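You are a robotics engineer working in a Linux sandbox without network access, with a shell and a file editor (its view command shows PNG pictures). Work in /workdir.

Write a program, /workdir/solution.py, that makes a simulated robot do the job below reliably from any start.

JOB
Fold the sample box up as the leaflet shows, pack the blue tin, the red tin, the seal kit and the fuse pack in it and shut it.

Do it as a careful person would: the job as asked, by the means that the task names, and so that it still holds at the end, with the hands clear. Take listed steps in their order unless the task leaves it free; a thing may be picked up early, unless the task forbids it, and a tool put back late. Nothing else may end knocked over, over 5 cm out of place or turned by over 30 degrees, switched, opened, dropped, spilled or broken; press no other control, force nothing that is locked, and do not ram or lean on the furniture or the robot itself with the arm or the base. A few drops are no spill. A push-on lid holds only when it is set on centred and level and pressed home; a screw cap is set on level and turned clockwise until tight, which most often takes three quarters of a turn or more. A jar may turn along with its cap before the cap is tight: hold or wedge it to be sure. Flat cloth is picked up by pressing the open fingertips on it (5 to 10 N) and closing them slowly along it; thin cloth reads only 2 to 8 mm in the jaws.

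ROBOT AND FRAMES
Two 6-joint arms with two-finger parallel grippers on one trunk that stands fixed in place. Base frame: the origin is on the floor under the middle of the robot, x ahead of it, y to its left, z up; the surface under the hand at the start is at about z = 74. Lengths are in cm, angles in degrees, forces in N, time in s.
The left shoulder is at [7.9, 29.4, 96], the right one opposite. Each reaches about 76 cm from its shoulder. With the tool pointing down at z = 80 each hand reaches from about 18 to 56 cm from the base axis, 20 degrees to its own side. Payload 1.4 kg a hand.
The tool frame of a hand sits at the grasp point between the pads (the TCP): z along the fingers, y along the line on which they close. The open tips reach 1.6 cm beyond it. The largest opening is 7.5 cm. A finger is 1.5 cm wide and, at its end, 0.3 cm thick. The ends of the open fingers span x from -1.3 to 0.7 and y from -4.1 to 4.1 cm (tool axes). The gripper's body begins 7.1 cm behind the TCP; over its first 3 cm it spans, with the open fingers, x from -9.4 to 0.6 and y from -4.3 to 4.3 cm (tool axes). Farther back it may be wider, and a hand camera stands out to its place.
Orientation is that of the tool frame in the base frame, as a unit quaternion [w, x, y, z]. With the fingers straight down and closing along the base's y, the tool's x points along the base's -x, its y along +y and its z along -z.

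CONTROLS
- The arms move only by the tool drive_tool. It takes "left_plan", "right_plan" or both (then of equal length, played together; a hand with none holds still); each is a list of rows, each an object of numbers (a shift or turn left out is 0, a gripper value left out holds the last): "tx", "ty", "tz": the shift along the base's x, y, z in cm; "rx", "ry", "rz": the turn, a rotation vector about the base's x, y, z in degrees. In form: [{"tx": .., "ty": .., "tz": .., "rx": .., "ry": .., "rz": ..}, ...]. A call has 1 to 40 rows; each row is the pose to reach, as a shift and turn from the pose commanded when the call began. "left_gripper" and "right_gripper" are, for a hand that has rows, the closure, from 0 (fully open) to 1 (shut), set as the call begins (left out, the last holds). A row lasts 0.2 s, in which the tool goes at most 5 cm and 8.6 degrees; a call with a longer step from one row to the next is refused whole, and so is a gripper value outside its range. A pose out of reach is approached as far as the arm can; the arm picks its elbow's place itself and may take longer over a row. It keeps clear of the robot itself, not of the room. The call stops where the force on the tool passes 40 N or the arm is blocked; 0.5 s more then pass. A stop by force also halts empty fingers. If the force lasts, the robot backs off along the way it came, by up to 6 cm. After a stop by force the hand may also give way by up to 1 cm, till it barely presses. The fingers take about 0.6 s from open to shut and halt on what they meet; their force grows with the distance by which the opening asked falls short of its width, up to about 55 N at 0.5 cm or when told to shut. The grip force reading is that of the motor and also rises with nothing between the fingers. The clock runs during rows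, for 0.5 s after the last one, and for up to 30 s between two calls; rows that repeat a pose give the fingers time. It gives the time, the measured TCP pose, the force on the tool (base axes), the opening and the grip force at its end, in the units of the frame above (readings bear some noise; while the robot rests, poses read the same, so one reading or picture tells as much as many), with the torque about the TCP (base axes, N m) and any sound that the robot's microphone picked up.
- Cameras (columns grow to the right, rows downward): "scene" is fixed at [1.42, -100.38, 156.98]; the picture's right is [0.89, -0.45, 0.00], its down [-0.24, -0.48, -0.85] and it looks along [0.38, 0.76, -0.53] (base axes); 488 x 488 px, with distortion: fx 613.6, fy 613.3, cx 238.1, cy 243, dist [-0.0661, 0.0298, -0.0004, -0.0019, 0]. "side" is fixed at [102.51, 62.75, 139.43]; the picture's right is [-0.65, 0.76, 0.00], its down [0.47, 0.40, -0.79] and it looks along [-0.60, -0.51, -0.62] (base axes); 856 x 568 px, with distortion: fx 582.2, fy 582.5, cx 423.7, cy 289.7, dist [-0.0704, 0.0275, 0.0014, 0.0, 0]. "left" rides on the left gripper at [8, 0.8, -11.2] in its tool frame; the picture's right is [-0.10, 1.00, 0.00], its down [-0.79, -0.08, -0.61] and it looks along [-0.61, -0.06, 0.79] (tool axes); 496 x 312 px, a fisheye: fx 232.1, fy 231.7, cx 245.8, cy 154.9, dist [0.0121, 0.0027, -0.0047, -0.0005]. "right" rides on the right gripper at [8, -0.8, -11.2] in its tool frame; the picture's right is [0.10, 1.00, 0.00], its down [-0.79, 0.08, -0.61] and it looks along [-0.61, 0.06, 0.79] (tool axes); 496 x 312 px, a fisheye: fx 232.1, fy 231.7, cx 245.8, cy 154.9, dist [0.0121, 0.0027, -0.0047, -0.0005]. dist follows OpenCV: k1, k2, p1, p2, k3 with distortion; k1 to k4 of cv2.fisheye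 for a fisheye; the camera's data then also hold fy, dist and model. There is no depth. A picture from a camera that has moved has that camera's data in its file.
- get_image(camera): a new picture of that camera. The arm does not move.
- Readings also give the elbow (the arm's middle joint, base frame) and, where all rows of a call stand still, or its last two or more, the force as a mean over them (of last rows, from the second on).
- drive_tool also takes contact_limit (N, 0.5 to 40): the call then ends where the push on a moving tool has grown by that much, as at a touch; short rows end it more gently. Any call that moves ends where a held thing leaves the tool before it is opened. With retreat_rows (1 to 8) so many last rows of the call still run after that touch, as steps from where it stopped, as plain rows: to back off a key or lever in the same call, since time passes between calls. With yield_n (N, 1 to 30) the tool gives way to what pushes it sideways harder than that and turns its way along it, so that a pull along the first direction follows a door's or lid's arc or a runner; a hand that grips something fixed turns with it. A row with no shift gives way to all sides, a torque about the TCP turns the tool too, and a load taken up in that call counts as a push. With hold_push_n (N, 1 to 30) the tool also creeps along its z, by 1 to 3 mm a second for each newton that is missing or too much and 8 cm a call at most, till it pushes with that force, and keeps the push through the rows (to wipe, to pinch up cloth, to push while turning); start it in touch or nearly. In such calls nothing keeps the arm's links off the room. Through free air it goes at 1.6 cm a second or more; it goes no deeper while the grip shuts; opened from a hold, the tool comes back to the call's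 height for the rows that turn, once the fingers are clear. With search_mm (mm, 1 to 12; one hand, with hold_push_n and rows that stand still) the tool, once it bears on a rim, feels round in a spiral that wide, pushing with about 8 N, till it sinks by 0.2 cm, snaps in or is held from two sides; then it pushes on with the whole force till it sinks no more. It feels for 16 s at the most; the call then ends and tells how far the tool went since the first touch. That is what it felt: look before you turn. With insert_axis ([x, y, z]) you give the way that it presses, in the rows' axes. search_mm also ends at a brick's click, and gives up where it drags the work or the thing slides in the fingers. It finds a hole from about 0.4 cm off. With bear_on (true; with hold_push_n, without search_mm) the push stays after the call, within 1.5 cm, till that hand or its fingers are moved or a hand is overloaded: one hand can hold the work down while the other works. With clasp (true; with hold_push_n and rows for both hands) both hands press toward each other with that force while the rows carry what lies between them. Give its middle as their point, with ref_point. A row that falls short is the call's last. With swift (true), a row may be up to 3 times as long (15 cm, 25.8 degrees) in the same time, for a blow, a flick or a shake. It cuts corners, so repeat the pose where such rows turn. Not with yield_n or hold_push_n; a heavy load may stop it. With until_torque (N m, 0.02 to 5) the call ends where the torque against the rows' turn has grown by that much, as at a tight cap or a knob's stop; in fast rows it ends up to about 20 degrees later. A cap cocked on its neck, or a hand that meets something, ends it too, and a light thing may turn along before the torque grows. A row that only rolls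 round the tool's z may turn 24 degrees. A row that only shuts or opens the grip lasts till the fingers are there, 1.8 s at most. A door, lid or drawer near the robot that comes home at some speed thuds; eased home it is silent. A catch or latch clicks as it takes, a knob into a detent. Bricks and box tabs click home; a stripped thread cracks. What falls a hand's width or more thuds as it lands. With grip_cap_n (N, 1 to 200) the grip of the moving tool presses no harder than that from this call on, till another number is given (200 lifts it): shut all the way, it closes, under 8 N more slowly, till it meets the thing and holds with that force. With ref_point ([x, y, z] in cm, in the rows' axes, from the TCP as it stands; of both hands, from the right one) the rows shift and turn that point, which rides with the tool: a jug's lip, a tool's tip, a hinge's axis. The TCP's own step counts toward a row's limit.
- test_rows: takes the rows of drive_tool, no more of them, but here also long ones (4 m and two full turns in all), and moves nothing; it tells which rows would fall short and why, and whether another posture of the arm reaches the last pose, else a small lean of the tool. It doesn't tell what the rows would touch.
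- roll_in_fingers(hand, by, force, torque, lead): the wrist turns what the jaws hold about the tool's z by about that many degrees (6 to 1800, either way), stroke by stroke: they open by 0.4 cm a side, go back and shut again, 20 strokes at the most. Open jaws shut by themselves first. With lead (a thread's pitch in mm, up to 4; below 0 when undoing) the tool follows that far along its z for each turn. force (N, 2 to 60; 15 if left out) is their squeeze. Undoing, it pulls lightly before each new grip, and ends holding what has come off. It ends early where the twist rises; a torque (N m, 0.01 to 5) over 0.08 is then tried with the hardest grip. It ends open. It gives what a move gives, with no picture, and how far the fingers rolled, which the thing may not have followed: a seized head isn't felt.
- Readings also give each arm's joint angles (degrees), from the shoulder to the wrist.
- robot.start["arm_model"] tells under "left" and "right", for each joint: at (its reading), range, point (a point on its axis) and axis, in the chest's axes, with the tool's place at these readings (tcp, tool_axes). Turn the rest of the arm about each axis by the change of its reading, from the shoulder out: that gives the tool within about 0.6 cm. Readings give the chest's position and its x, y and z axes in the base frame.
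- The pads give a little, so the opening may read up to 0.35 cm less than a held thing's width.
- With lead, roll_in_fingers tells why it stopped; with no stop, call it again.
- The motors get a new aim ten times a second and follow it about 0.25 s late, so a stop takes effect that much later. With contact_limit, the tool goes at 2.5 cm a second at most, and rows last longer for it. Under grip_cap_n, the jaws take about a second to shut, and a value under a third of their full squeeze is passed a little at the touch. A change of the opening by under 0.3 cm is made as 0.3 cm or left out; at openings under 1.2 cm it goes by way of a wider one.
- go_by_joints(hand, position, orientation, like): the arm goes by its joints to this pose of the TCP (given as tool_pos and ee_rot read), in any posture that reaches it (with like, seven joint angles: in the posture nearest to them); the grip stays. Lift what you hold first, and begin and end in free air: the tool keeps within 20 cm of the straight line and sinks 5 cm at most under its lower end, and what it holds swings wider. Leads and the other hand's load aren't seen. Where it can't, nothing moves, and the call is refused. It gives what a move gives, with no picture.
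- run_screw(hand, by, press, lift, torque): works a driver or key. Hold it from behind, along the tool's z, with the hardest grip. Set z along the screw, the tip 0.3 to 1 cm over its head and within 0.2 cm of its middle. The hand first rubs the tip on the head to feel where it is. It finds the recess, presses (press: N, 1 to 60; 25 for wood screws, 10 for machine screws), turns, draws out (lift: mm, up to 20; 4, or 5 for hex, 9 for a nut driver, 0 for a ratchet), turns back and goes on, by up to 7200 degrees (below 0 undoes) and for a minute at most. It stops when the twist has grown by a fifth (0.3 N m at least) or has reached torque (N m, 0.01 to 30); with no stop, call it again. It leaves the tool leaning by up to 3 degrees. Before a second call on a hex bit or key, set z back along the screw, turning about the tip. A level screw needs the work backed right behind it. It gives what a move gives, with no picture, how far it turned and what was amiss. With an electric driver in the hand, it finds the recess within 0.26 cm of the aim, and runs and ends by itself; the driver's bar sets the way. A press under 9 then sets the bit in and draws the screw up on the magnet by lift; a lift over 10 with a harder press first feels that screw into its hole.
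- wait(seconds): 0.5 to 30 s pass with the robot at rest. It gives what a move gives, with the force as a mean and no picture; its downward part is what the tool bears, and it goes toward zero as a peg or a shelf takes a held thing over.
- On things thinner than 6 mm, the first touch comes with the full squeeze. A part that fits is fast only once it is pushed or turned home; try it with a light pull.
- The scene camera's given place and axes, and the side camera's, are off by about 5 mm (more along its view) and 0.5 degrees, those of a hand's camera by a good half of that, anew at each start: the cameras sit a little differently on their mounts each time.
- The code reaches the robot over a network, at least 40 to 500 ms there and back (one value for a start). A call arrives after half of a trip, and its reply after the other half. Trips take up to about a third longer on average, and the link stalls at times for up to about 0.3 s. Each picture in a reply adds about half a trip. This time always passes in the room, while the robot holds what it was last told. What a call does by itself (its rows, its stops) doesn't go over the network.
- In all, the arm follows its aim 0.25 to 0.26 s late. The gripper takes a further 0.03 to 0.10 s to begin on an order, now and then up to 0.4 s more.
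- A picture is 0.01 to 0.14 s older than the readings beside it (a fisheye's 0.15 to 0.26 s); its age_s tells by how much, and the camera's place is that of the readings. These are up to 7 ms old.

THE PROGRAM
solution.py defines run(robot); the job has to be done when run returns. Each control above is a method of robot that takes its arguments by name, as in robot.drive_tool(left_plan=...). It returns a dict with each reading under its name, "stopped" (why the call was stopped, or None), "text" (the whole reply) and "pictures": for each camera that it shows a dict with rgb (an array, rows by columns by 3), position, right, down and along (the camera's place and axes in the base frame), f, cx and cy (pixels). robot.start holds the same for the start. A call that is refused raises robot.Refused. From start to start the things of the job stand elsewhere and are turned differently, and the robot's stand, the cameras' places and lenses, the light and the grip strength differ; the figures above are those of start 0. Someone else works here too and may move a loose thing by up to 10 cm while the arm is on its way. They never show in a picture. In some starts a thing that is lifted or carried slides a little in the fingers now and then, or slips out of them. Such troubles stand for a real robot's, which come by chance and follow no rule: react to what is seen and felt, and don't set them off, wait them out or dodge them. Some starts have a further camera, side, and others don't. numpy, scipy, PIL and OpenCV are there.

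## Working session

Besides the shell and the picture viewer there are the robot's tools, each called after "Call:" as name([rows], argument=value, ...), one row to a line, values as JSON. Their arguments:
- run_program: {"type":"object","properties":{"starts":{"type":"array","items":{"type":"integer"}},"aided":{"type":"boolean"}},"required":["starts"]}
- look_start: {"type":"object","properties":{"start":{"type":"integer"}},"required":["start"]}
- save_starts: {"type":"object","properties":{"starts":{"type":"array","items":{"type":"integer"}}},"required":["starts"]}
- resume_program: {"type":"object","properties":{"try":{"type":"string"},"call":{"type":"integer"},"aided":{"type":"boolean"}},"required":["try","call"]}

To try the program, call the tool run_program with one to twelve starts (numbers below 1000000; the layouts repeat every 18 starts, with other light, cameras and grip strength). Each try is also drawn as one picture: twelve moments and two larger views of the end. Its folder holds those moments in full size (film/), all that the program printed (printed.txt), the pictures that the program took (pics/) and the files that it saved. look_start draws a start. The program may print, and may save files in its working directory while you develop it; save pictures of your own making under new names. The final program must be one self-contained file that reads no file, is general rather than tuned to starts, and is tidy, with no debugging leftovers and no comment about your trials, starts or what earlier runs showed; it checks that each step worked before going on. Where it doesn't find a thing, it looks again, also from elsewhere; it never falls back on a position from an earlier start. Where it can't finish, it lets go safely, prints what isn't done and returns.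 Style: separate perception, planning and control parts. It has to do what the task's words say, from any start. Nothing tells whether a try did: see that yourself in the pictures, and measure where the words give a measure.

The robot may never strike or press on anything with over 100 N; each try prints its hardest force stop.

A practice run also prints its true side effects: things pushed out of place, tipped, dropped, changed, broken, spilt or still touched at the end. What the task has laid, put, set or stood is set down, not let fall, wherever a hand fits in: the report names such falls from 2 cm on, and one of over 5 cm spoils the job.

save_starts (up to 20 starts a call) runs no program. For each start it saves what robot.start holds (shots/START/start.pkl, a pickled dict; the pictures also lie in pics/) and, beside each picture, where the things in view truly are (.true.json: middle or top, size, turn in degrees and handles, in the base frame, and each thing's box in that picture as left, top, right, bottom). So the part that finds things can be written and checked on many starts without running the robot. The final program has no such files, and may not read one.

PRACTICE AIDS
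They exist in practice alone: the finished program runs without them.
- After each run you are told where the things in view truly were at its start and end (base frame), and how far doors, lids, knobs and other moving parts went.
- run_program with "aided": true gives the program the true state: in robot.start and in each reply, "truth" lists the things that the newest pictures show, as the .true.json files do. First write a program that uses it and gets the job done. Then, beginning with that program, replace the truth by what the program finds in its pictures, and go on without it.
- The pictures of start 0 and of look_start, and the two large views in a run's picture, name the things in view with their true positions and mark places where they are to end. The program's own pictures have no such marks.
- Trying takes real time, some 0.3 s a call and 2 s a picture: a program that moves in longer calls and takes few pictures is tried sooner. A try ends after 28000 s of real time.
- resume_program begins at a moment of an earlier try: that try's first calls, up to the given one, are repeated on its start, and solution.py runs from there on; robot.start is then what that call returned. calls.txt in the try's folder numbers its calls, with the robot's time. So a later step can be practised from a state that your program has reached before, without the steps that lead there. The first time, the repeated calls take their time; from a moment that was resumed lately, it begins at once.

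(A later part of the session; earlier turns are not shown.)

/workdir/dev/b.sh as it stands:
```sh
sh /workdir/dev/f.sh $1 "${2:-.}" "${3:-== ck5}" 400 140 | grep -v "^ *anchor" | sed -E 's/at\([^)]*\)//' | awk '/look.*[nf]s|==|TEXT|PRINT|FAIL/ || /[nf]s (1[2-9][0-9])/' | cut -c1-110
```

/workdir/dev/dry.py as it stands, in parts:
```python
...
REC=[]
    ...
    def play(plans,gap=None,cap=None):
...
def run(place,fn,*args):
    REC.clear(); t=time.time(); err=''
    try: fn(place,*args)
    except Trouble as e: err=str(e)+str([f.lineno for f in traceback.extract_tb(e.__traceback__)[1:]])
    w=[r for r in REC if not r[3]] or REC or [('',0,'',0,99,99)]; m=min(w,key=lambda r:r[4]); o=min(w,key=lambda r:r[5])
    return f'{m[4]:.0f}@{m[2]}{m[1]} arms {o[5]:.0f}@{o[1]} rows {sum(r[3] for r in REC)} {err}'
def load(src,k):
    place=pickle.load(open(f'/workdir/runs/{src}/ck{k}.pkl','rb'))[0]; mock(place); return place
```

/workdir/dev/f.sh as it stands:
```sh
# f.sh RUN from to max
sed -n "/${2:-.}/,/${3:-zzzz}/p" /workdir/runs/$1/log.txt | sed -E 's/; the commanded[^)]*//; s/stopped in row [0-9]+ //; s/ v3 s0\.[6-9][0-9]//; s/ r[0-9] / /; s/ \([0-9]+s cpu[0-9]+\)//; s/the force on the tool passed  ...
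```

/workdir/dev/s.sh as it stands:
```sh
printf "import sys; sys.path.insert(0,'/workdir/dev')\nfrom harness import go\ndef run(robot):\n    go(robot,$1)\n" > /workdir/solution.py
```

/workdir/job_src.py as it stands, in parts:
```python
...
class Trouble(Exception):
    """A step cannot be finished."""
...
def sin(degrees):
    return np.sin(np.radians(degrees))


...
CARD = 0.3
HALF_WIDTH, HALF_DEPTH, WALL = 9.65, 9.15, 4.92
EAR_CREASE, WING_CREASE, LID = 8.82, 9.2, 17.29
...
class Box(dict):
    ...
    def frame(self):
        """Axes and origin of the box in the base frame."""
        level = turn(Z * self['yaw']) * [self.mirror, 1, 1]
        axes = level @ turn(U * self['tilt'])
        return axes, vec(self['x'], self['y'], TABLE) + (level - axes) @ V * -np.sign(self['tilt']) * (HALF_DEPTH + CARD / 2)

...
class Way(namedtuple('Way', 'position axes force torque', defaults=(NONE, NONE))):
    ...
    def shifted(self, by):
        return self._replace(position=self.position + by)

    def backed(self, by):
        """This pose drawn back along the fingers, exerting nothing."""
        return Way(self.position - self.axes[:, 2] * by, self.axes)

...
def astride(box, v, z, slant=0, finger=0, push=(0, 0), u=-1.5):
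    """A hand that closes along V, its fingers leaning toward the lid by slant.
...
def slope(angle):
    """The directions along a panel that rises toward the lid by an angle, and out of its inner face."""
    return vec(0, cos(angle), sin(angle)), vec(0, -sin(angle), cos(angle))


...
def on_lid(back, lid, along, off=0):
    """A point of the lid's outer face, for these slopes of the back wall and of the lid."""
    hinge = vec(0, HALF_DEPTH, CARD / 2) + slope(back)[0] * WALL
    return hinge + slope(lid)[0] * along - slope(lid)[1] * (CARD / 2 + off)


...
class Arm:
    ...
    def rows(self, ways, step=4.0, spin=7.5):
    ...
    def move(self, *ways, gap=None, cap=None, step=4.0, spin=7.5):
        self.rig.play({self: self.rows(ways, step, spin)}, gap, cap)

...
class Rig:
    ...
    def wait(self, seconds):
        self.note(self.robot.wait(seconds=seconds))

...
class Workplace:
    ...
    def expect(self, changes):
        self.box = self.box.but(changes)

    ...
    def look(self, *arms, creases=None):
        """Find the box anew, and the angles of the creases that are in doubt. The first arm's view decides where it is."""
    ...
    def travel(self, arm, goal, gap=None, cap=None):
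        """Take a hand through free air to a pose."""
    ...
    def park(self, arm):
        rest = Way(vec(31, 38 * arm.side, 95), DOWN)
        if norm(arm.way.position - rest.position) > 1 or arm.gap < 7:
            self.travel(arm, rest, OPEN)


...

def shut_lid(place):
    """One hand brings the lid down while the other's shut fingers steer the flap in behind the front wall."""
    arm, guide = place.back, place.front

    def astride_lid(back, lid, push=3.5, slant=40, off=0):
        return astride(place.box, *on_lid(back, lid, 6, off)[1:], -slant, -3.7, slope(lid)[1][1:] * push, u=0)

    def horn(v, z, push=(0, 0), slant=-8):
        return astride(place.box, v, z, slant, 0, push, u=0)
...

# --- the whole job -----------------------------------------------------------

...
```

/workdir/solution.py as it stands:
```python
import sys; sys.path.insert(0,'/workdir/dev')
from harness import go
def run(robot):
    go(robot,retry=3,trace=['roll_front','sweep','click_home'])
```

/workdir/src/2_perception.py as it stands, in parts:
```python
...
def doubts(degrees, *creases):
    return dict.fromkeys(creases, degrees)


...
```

```bash
cd /workdir; for s in 3 4 11 8; do echo "--- $s"; sh dev/f.sh 119_start$s '== ck18' zzz 14 170 | sed -E 's/ fs [0-9]+ ffe [0-9]+ fbe [0-9]+//; s/ ns [0-9]+ nfe [0-9]+ nbe [0-9]+//; s/ f(89|90) t[0-9]+ i[0-9]+//'; done; sh dev/b.sh 119_start10 '== ck3' '== ck4' | cut -c1-80 | head -40
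```

```text
--- 3
== ck18 n625 t1142 pack the fuse pack (39.1,-5.3,3) back 31 lid 8 flap 56 fw 91 nw 88
 look 630 e(0.9,0.3,-0) at(39.1,-5.3,3) back 25/31 lid 14/8
 look 642 e(0.8,0.1,-0) at(39.1,-5.3,3) back 35/31 lid 37/31
== ck19 n642 t1172 crease the lid (39.1,-5.3,3) back 31 lid 31 flap 56 fw 91 nw 88
 TEXT 657 1202.9 ['(left hand): FORCE 40 N 
 anchor 658 right 1.0s [-0 0 -0] 
PRINT 658 shut the lid:  ((left hand): FORCE 40 N ) (39.1,-5.4,4) back 88 lid 95 flap 85 fw 90 nw 88
 right r [-0.4 -7.8 6.4] d[-0 -0 -0] F[1 0 0] g0.00 x 39
 left l [-1 7.1 3.3] d[-0.3 1 -0.1] F[2 -1 -1] g7.51 x 39
 anchor 665 left 1.3s [0.2 -0 -0.1] 
 look 670 e(0.5,0.4,0) at(40.0,-9.0,-1) back 91/88 lid 88/95
 TEXT 685 1257.0 ['(left hand): the arm was blocked (hand on something outside)
 anchor 686 right 1.0s [0 -0 0] 
PRINT 686 shut the lid:  ((left hand): the arm was blocked (hand on something outside)) (40.6,-7.0,1) back 88 lid 95 flap 85 fw 90 ns 90 n
--- 4
== ck18 n599 t928 pack the fuse pack (38.7,5.1,177) back 28 lid 7 flap 57 fw 90 nw 86
 look 604 e(0.3,0.0,-0) at(38.7,5.1,177) back 25/28 lid 11/7
 look 616 e(0.2,0.0,-0) at(38.7,5.1,177) back 40/28 lid 31/31
== ck19 n616 t955 crease the lid (38.7,5.1,177) back 28 lid 31 flap 56 fw 90 nw 86
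 look 641 v4 s0.41 e(0.1,0.4,0) at(38.5,3.7,177) back 60/50 lid 27/45
PRINT 645 shut the lid: the lid does not stay shut (38.5,3.7,177) back 50 lid 45 flap 57 fw 90 nw 86
 look 648 e(0.2,-0.2,0) at(38.5,3.7,177) back 53/50 lid 42/45
 look 672 e(0.3,0.4,0) at(38.5,3.2,177) back 89/88 lid 99/95
== ck20 n676 t1063 shut the lid (38.5,3.2,177) back 88 lid 95 flap 85 fw 90 nw 88
--- 11
== ck18 n608 t952 pack the fuse pack (37.6,-5.5,2) back 30 lid 5 flap 56 fw 90 nw 87
 look 613 e(-0.3,-0.5,-0) at(37.6,-5.5,2) back 27/30 lid 9/5
 look 626 v4 s0.61 e(-0.6,-0.6,-0) at(37.6,-5.5,2) back 39/42 lid 34/31
== ck19 n626 t981 crease the lid (37.6,-5.5,2) back 42 lid 31 flap 56 fw 90 nw 87
 look 651 v4 s0.64 e(-0.6,-0.3,-0) at(37.5,-4.4,2) back 46/50 lid 49/45
PRINT 655 shut the lid: the lid does not stay shut (37.5,-4.4,2) back 50 lid 45 flap 56 fw 90 nw 87
 look 659 v4 s0.63 e(-0.3,-0.0,-0) at(37.5,-4.4,2) back 47/50 lid 48/45
 look 684 v4 s0.63 e(-0.5,-0.3,-0) at(37.4,-4.5,2) back 88/88 lid 98/95
== ck20 n688 t1099 shut the lid (37.4,-4.5,2) back 88 lid 95 flap 85 fw 90 nw 88
--- 8
== ck18 n628 t1175 pack the fuse pack (37.9,-4.7,3) back 32 lid 7 flap 57 fw 91 nw 87
 look 633 e(0.3,0.6,1) at(37.9,-4.7,3) back 28/32 lid 11/7
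 look 646 v4 s0.62 e(-0.2,0.6,-0) at(37.9,-4.7,3) back 41/32 lid 31/32
== ck19 n646 t1207 crease the lid (37.9,-4.7,3) back 32 lid 32 flap 57 fw 91 nw 87
 look 670 e(-0.2,0.5,1) at(38.0,-4.5,3) back 87/88 lid 95/95
== ck20 n674 t1271 shut the lid (38.0,-4.5,3) back 88 lid 95 flap 85 fw 90 nw 88
== ck3 n75 t107 make room (41.3,8.3,-13) 
 look 108 e(0.2,0.3,1)  ns 0/0
 look 122 e(0.2,0.3,0)  ns 1/1
 look 136 e(0.2,0.3,1)  ns 1/1
 look 150 e(0.2,0.3,1)  ns 1/1
 look 164 e(0.2,0.3,1)  ns 1/1
 look 178 e(0.2,0.2,1)  ns 1/1
 look 192 e(0.2,0.3,1)  ns 1/1
 look 206 e(0.2,0.2,0)  ns 1/1
 look 220 e(0.3,0.3,1)  ns 17/17
 look 234 e(0.1,0.3,1)  ns 30/32
 TEXT 239 378.6 ['(right hand): FORCE 40 N 
 look 248 e(0.0,0.3,1)  ns 32/34
 259 r [-8.6 -6.1 1.1] d[-1.1 -0.8 0.4] F[1 1 -26] g1.28 ns 142
 look 265 e(0.1,0.4,1)  ns 82/82 nfe -1/1 nbe 1/1
 276 r [-6.1 -6.1 1.4] d[-1.1 -0.7 0.4] F[1 0 -26] g2.97 ns 150
PRINT 278 raise the near side: the near side does not stay up (40.9,-3.7,-1) ns 
 look 286 e(0.2,0.8,0)  ns 89/88 nfe -17/-17 nbe -17/-17
 look 294 e(0.2,0.3,1)  ns 88/88
 305 r [-6.2 -5.9 1.4] d[-1.1 -0.7 0.3] F[0 0 -26] g2.95 ns 149
 look 311 e(0.2,0.3,1)  ns 88/88 nfe -20/-17 nbe -17/-17
== ck4 n311 t482 raise the near side (40.9,-3.7,-1) ns 88 nfe -17 nbe -17
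```

```bash
cd /workdir; sh dev/s.sh "'119_start4',19,19,trace=['shut_lid']"
```

```text
(no output)
```

Call:
resume_program(try="119_start4", call=616, aided=true)

```text
start 4: the program ran to its end; ended at 1007 s after 28 calls; force stops 0; side effects: none; picture: runs/120_start4/film.png
truly, at the start (base frame, cm): sample box middle [40.9, 2.1, 74.1], turned 169.0 degrees; blue tin middle [56.0, -26.7, 74.9], turned 159.0 degrees; sample box inside top [40.8, 2.0, 74.3], turned 169.0 degrees; red tin middle [28.3, -38.5, 74.9], turned 125.0 degrees; seal kit middle [50.0, 26.9, 74.9], turned 166.0 degrees; fuse pack middle [29.4, 35.8, 74.9], turned 44.0 degrees; sample box right lid wing middle [25.5, -18.3, 74.1], turned to 0.0 degrees (shut 90.0, open 0.0); sample box lid middle [36.5, -20.2, 74.1], turned to 0.0 degrees (shut 90.0, open 0.0); sample box right front ear middle [31.2, 16.0, 74.1], turned to -0.0 degrees (shut 90.0, open 0.0); sample box right back ear middle [26.8, -6.9, 74.1], turned to 0.0 degrees (shut 90.0, open 0.0); sample box back wall middle [38.6, -9.3, 74.1], turned to -0.0 degrees (shut 90.0, open 0.0); sample box right side middle [29.0, 4.5, 74.1], turned to 0.0 degrees (shut 90.0, open 0.0); sample box lid flap middle [34.4, -30.6, 74.1], turned to 0.0 degrees (shut 90.0, open 0.0); sample box front wall middle [43.1, 13.6, 74.1], turned to -0.0 degrees (shut 90.0, open 0.0); sample box wall top middle [43.6, 16.3, 74.1], turned to -0.0 degrees (shut 90.0, open 0.0); sample box inner wall middle [44.2, 19.0, 74.1], turned to 0.0 degrees (shut 90.0, open 0.0)
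truly, at the end (base frame, cm): sample box middle [38.5, 5.1, 74.1], turned 177.0 degrees; blue tin middle [42.7, -1.0, 75.2], turned -24.0 degrees; sample box inside top [38.5, 4.9, 74.3], turned 177.0 degrees; red tin middle [34.2, -0.4, 75.2], turned -73.0 degrees; seal kit middle [43.2, 7.7, 75.2], turned 87.0 degrees; sample box wall top middle [38.9, 13.9, 79.1], turned to 80.8 degrees (shut 90.0, open 0.0); sample box right front ear middle [32.2, 14.2, 76.6], turned to 89.6 degrees (shut 90.0, open 0.0); sample box front wall middle [38.9, 14.2, 76.6], turned to 89.5 degrees (shut 90.0, open 0.0); sample box inner wall middle [38.9, 13.5, 76.7], turned to 98.3 degrees (shut 90.0, open 0.0); sample box lid flap middle [38.8, 13.1, 76.4], turned to 85.1 degrees (shut 90.0, open 0.0); sample box left front ear middle [45.6, 13.6, 76.6], turned to 89.6 degrees (shut 90.0, open 0.0); sample box right side middle [28.8, 5.5, 76.6], turned to 89.7 degrees (shut 90.0, open 0.0); sample box right lid wing middle [29.2, 5.1, 76.8], turned to 87.9 degrees (shut 90.0, open 0.0); sample box lid middle [38.4, 4.4, 78.7], turned to 94.6 degrees (shut 90.0, open 0.0); sample box right back ear middle [31.2, -3.4, 76.6], turned to 89.4 degrees (shut 90.0, open 0.0); sample box back wall middle [38.0, -4.2, 76.6], turned to 87.5 degrees (shut 90.0, open 0.0)
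truly, parts that move: sample box right lid wing turns from 90 (shut) to 0 (open) degrees: 0 at the start, 0 to 149.9 on the way, 87.9 at the end; sample box lid turns from 90 (shut) to 0 (open) degrees: 0 at the start, -1.3 to 94.7 on the way, 94.6 at the end; sample box right front ear turns from 90 (shut) to 0 (open) degrees: -0 at the start, -41.7 to 160.4 on the way, 89.6 at the end; sample box right back ear turns from 90 (shut) to 0 (open) degrees: 0 at the start, -41.7 to 159.6 on the way, 89.4 at the end; sample box back wall turns from 90 (shut) to 0 (open) degrees: -0 at the start, -2.7 to 90.5 on the way, 87.5 at the end; sample box right side turns from 90 (shut) to 0 (open) degrees: 0 at the start, 0 to 150 on the way, 89.7 at the end; sample box lid flap turns from 90 (shut) to 0 (open) degrees: 0 at the start, -23 to 101.3 on the way, 85.1 at the end; sample box front wall turns from 90 (shut) to 0 (open) degrees: -0 at the start, -2.6 to 90.6 on the way, 89.5 at the end
```

```bash
cd /workdir; sh dev/f.sh 120_start4 . zzz 30 130
```

```text
 619 l [0.1 -9.9 2.8] d[0.3 -0.3 0.3] F[1 1 -2] g0.00 back 28 lid 31 flap 56
 622 r [0 19.1 4.9] d[0.2 0.2 -0.4] F[-5 -1 3] g7.49 back 40 lid 31 flap 56
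 623 r [-0.1 7.3 5.1] d[-0 0.6 -0.4] F[3 -3 -3] g7.49 back 90 lid 63 flap 56
 624 l [-0.1 -13.9 6.6] d[0.1 -0.3 0.3] F[1 1 0] g0.00 back 90 lid 63 flap 56
 625 l [-0.1 -10.6 6.4] d[0.1 -0 0.1] F[8 4 0] g0.00 back 90 lid 63 flap 77
 626 l [-0.1 -9.6 6.4] d[0.1 -0.2 0.1] F[5 8 -1] g0.00 back 90 lid 63 flap 88
 627 l [-0.3 -8.3 6.6] d[-0.1 -1 0.3] F[5 12 -2] g0.00 back 84 lid 68 flap 94
 628 r [-0.3 7.9 5.2] d[-0.1 1.6 0.5] F[2 -10 -14] g7.49 back 84 lid 68 flap 94
 629 r [-0.3 7.8 5.2] d[-0.1 1.7 1.1] F[1 -14 -22] g7.49 back 84 lid 68 flap 94
 630 r [-0.4 7.6 4.8] d[-0.2 1.6 1.3] F[2 -13 -28] g7.49 back 84 lid 70 flap 92
 631 l [-0 -10.1 7.3] d[0 -0 -0.2] F[5 2 1] g0.00 back 90 lid 92 flap 89
 632 r [-0.1 6.9 3 ] d[-0.1 1 0.1] F[2 -2 -24] g7.49 back 90 lid 92 flap 89
 633 l [-0.4 -7.8 4.5] d[-0.3 -1.2 -0.7] F[4 2 -10] g0.00 back 90 lid 92 flap 89
 634 l [-0.4 -7.7 4.5] d[-0.4 -1.2 -0.7] F[0 0 -8] g0.00 back 90 lid 92 flap 89
 635 r [0.2 8.7 6.6] d[0.1 0.3 -0.2] F[-1 1 3] g7.49 back 88 lid 95 flap 85
 636 l [-0 -12.2 11.7] d[0 -0.2 -0.3] F[1 -1 0] g0.00 back 88 lid 95 flap 85
 637 r [0.2 16.6 11.4] d[0.1 0.3 -0.5] F[-4 1 2] g7.49 back 88 lid 95 flap 85
 look 640 e(0.4,0.4,-0) at(38.5,5.1,177) back 90/88 lid 99/95
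== ck20 n644 t1006 shut the lid (38.5,5.1,177) f90 t81 i98 back 88 lid 95 flap 85 fs 90 ffe 90 fbe 89 fw 90 ns 90 nfe 90 nbe 89 nw
```

```bash
cd /workdir; cat > /tmp/e.py <<'E'
import sys; sys.path.insert(0,'/workdir/dev'); from ed import sub
sub(5,('def shut_lid(','# --- the whole job'),
'''def tuck_flap(place):
    """One hand brings the lid down and backs it up; the other takes it astride its front edge and steers the flap in."""
    arm, guide, rest = place.back, place.front, min(place.box['flap'], 70)

    def pushing(back, lid, push=3.5, slant=40, off=0):
        return astride(place.box, *on_lid(back, lid, 6, off)[1:], -slant, -3.7, slope(lid)[1][1:] * push, u=0)

    def backing(push):
        return astride(place.box, HALF_DEPTH + CARD / 2, 3.9, -45, 1.3, (-push, -10), u=0)

    def force(flap):
        return 15 * np.clip((flap - rest) / (100 - rest), 0, 1)

    def tucking(lid, flap):
        along, inner = slope(lid + flap)
        tip = on_lid(90, lid, LID, -CARD / 2) + along * 3.2 - inner * CARD / 2
        slant = lid - 180 + np.degrees(np.arcsin((3.2 * sin(flap) + CARD / 2) / 4.6))
        return astride(place.box, *tip[1:], slant, -2.3, inner[1:] * force(flap) + (0, -1.5), u=0)

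    def pressing(lid, push):
        return astride(place.box, *on_lid(90, lid, 13.8)[1:], 15, 3.7, (0, -push), u=0)

    back, lid = place.box['back'], place.box['back'] + place.box['lid']
    place.travel(guide, astride(place.box, -13, 7, 45, u=0), 0, 45)
    guide.move(astride(place.box, -9.6, 2.5, 45, u=0))
    place.travel(arm, pushing(back, lid, 0, 55, 6), 7.4)
    arm.move(pushing(back, lid, 0, 55, 2))
    arm.move(pushing(back, lid, 0, 55), pushing(60, 110, slant=48), pushing(75, 135), pushing(90, 151), step=1.5)
    guide.move(astride(place.box, -15, 7, 35, u=0), astride(place.box, -15, 16, 20, u=0), tucking(143, rest), gap=4.6)
    guide.move(tucking(157, rest), step=0.8)
    arm.move(backing(4), gap=2.6, step=0.8)
    for lid, flap in ((157, (rest + 88) / 2), (157, 88), (158, 102), (163, 102), (171, 100)):
        place.rig.play({guide: guide.rows([tucking(lid, flap)], 0.7), arm: arm.rows([backing(3 + force(flap))], 0.7)})
    place.rig.play({guide: guide.rows([tucking(171, 88)._replace(force=-Z * 4)], 0.7), arm: arm.rows([backing(6)], 0.7)})
    guide.move(pressing(173, 6), gap=7.4, step=1)
    guide.move(pressing(181, 15), step=0.6)
    place.rig.wait(8)
    arm.move(backing(0).backed(0.5), backing(0).backed(9), step=2)
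    guide.move(pressing(178, 0), pressing(160, 0).shifted(place.box.frame()[0] @ V * -4), step=1)
    guide.move(astride(place.box, -14, 12, 30, u=0))


def shut_lid(place):
    if place.box['back'] + place.box['lid'] < 172:
        tuck_flap(place)
        place.expect({'back': 88, 'lid': 93, 'flap': 86, 'far wing': 88, 'near wing': 88})
        place.look(place.front, place.back, creases=doubts(12, 'back', 'lid'))
    for arm in place.arms:
        place.park(arm)
    if place.box['back'] + place.box['lid'] < 172:
        place.expect({'back': 50, 'lid': 45, 'flap': 57})
        raise Trouble('the lid does not stay shut')


''')
E
python3 /tmp/e.py; cat > /tmp/d9.py <<'E'
import sys; sys.path.insert(0,'/workdir/dev')
from dry import *
for s in (4,11):
    place=load(f'119_start{s}',19); print(run(place,shut_lid))
    d={}
    for r in REC:
        if not r[3]: k=(r[1],r[2]); d[k]=np.minimum(d.get(k,99),r[4:])
    print({k:v.round().tolist() for k,v in d.items()})
E
python3 /tmp/d9.py; sh dev/s.sh "'119_start4',19,19,trace=['tuck_flap']"
```

```text
20@l2003 arms 7@2007 rows 41 
{(1999, 'l'): [43.0, 37.0], (2001, 'r'): [35.0, 27.0], (2002, 'r'): [35.0, 14.0], (2003, 'l'): [20.0, 8.0], (2004, 'l'): [23.0, 8.0], (2005, 'r'): [35.0, 12.0], (2007, 'l'): [38.0, 7.0], (2007, 'r'): [35.0, 8.0], (2008, 'l'): [40.0, 8.0], (2008, 'r'): [35.0, 9.0], (2009, 'l'): [41.0, 11.0], (2010, 'l'): [40.0, 13.0], (2012, 'r'): [37.0, 12.0], (2013, 'l'): [40.0, 18.0], (2014, 'l'): [35.0, 22.0]}
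17@r2003 arms 8@2007 rows 41 
{(1999, 'r'): [40.0, 38.0], (2001, 'l'): [32.0, 26.0], (2002, 'l'): [33.0, 14.0], (2003, 'r'): [17.0, 8.0], (2004, 'r'): [20.0, 9.0], (2005, 'l'): [33.0, 12.0], (2007, 'r'): [36.0, 8.0], (2007, 'l'): [34.0, 8.0], (2008, 'r'): [40.0, 9.0], (2008, 'l'): [34.0, 9.0], (2009, 'r'): [39.0, 12.0], (2010, 'r'): [37.0, 14.0], (2012, 'l'): [35.0, 12.0], (2013, 'r'): [37.0, 18.0], (2014, 'r'): [33.0, 23.0]}
```

```bash
cd /workdir; cat solution.py; wc -l src/*.py; cat dev/s.sh; cat dev/f.sh
```

```text
import sys; sys.path.insert(0,'/workdir/dev')
from harness import go
def run(robot):
    go(robot,'119_start4',19,19,trace=['tuck_flap'])
  239 src/1_model.py
  417 src/2_perception.py
  406 src/3_planning.py
  235 src/4_control.py
  800 src/5_steps.py
 2097 total
printf "import sys; sys.path.insert(0,'/workdir/dev')\nfrom harness import go\ndef run(robot):\n    go(robot,$1)\n" > /workdir/solution.py
# f.sh RUN from to max
sed -n "/${2:-.}/,/${3:-zzzz}/p" /workdir/runs/$1/log.txt | sed -E 's/; the commanded[^)]*//; s/stopped in row [0-9]+ //; s/ v3 s0\.[6-9][0-9]//; s/ r[0-9] / /; s/ \([0-9]+s cpu[0-9]+\)//; s/the force on the tool passed its limit at/FORCE/; s/\(the readings[^)]*\)?//; s/a move was cut short//; s/ L[0-9]+ / /; s/the held thing left the tool/LEFT/; s/front (-?[0-9])/f\1/g; s/top (-?[0-9])/t\1/g; s/inner (-?[0-9])/i\1/g' | cut -c1-${5:-125} | head -${4:-40}
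```

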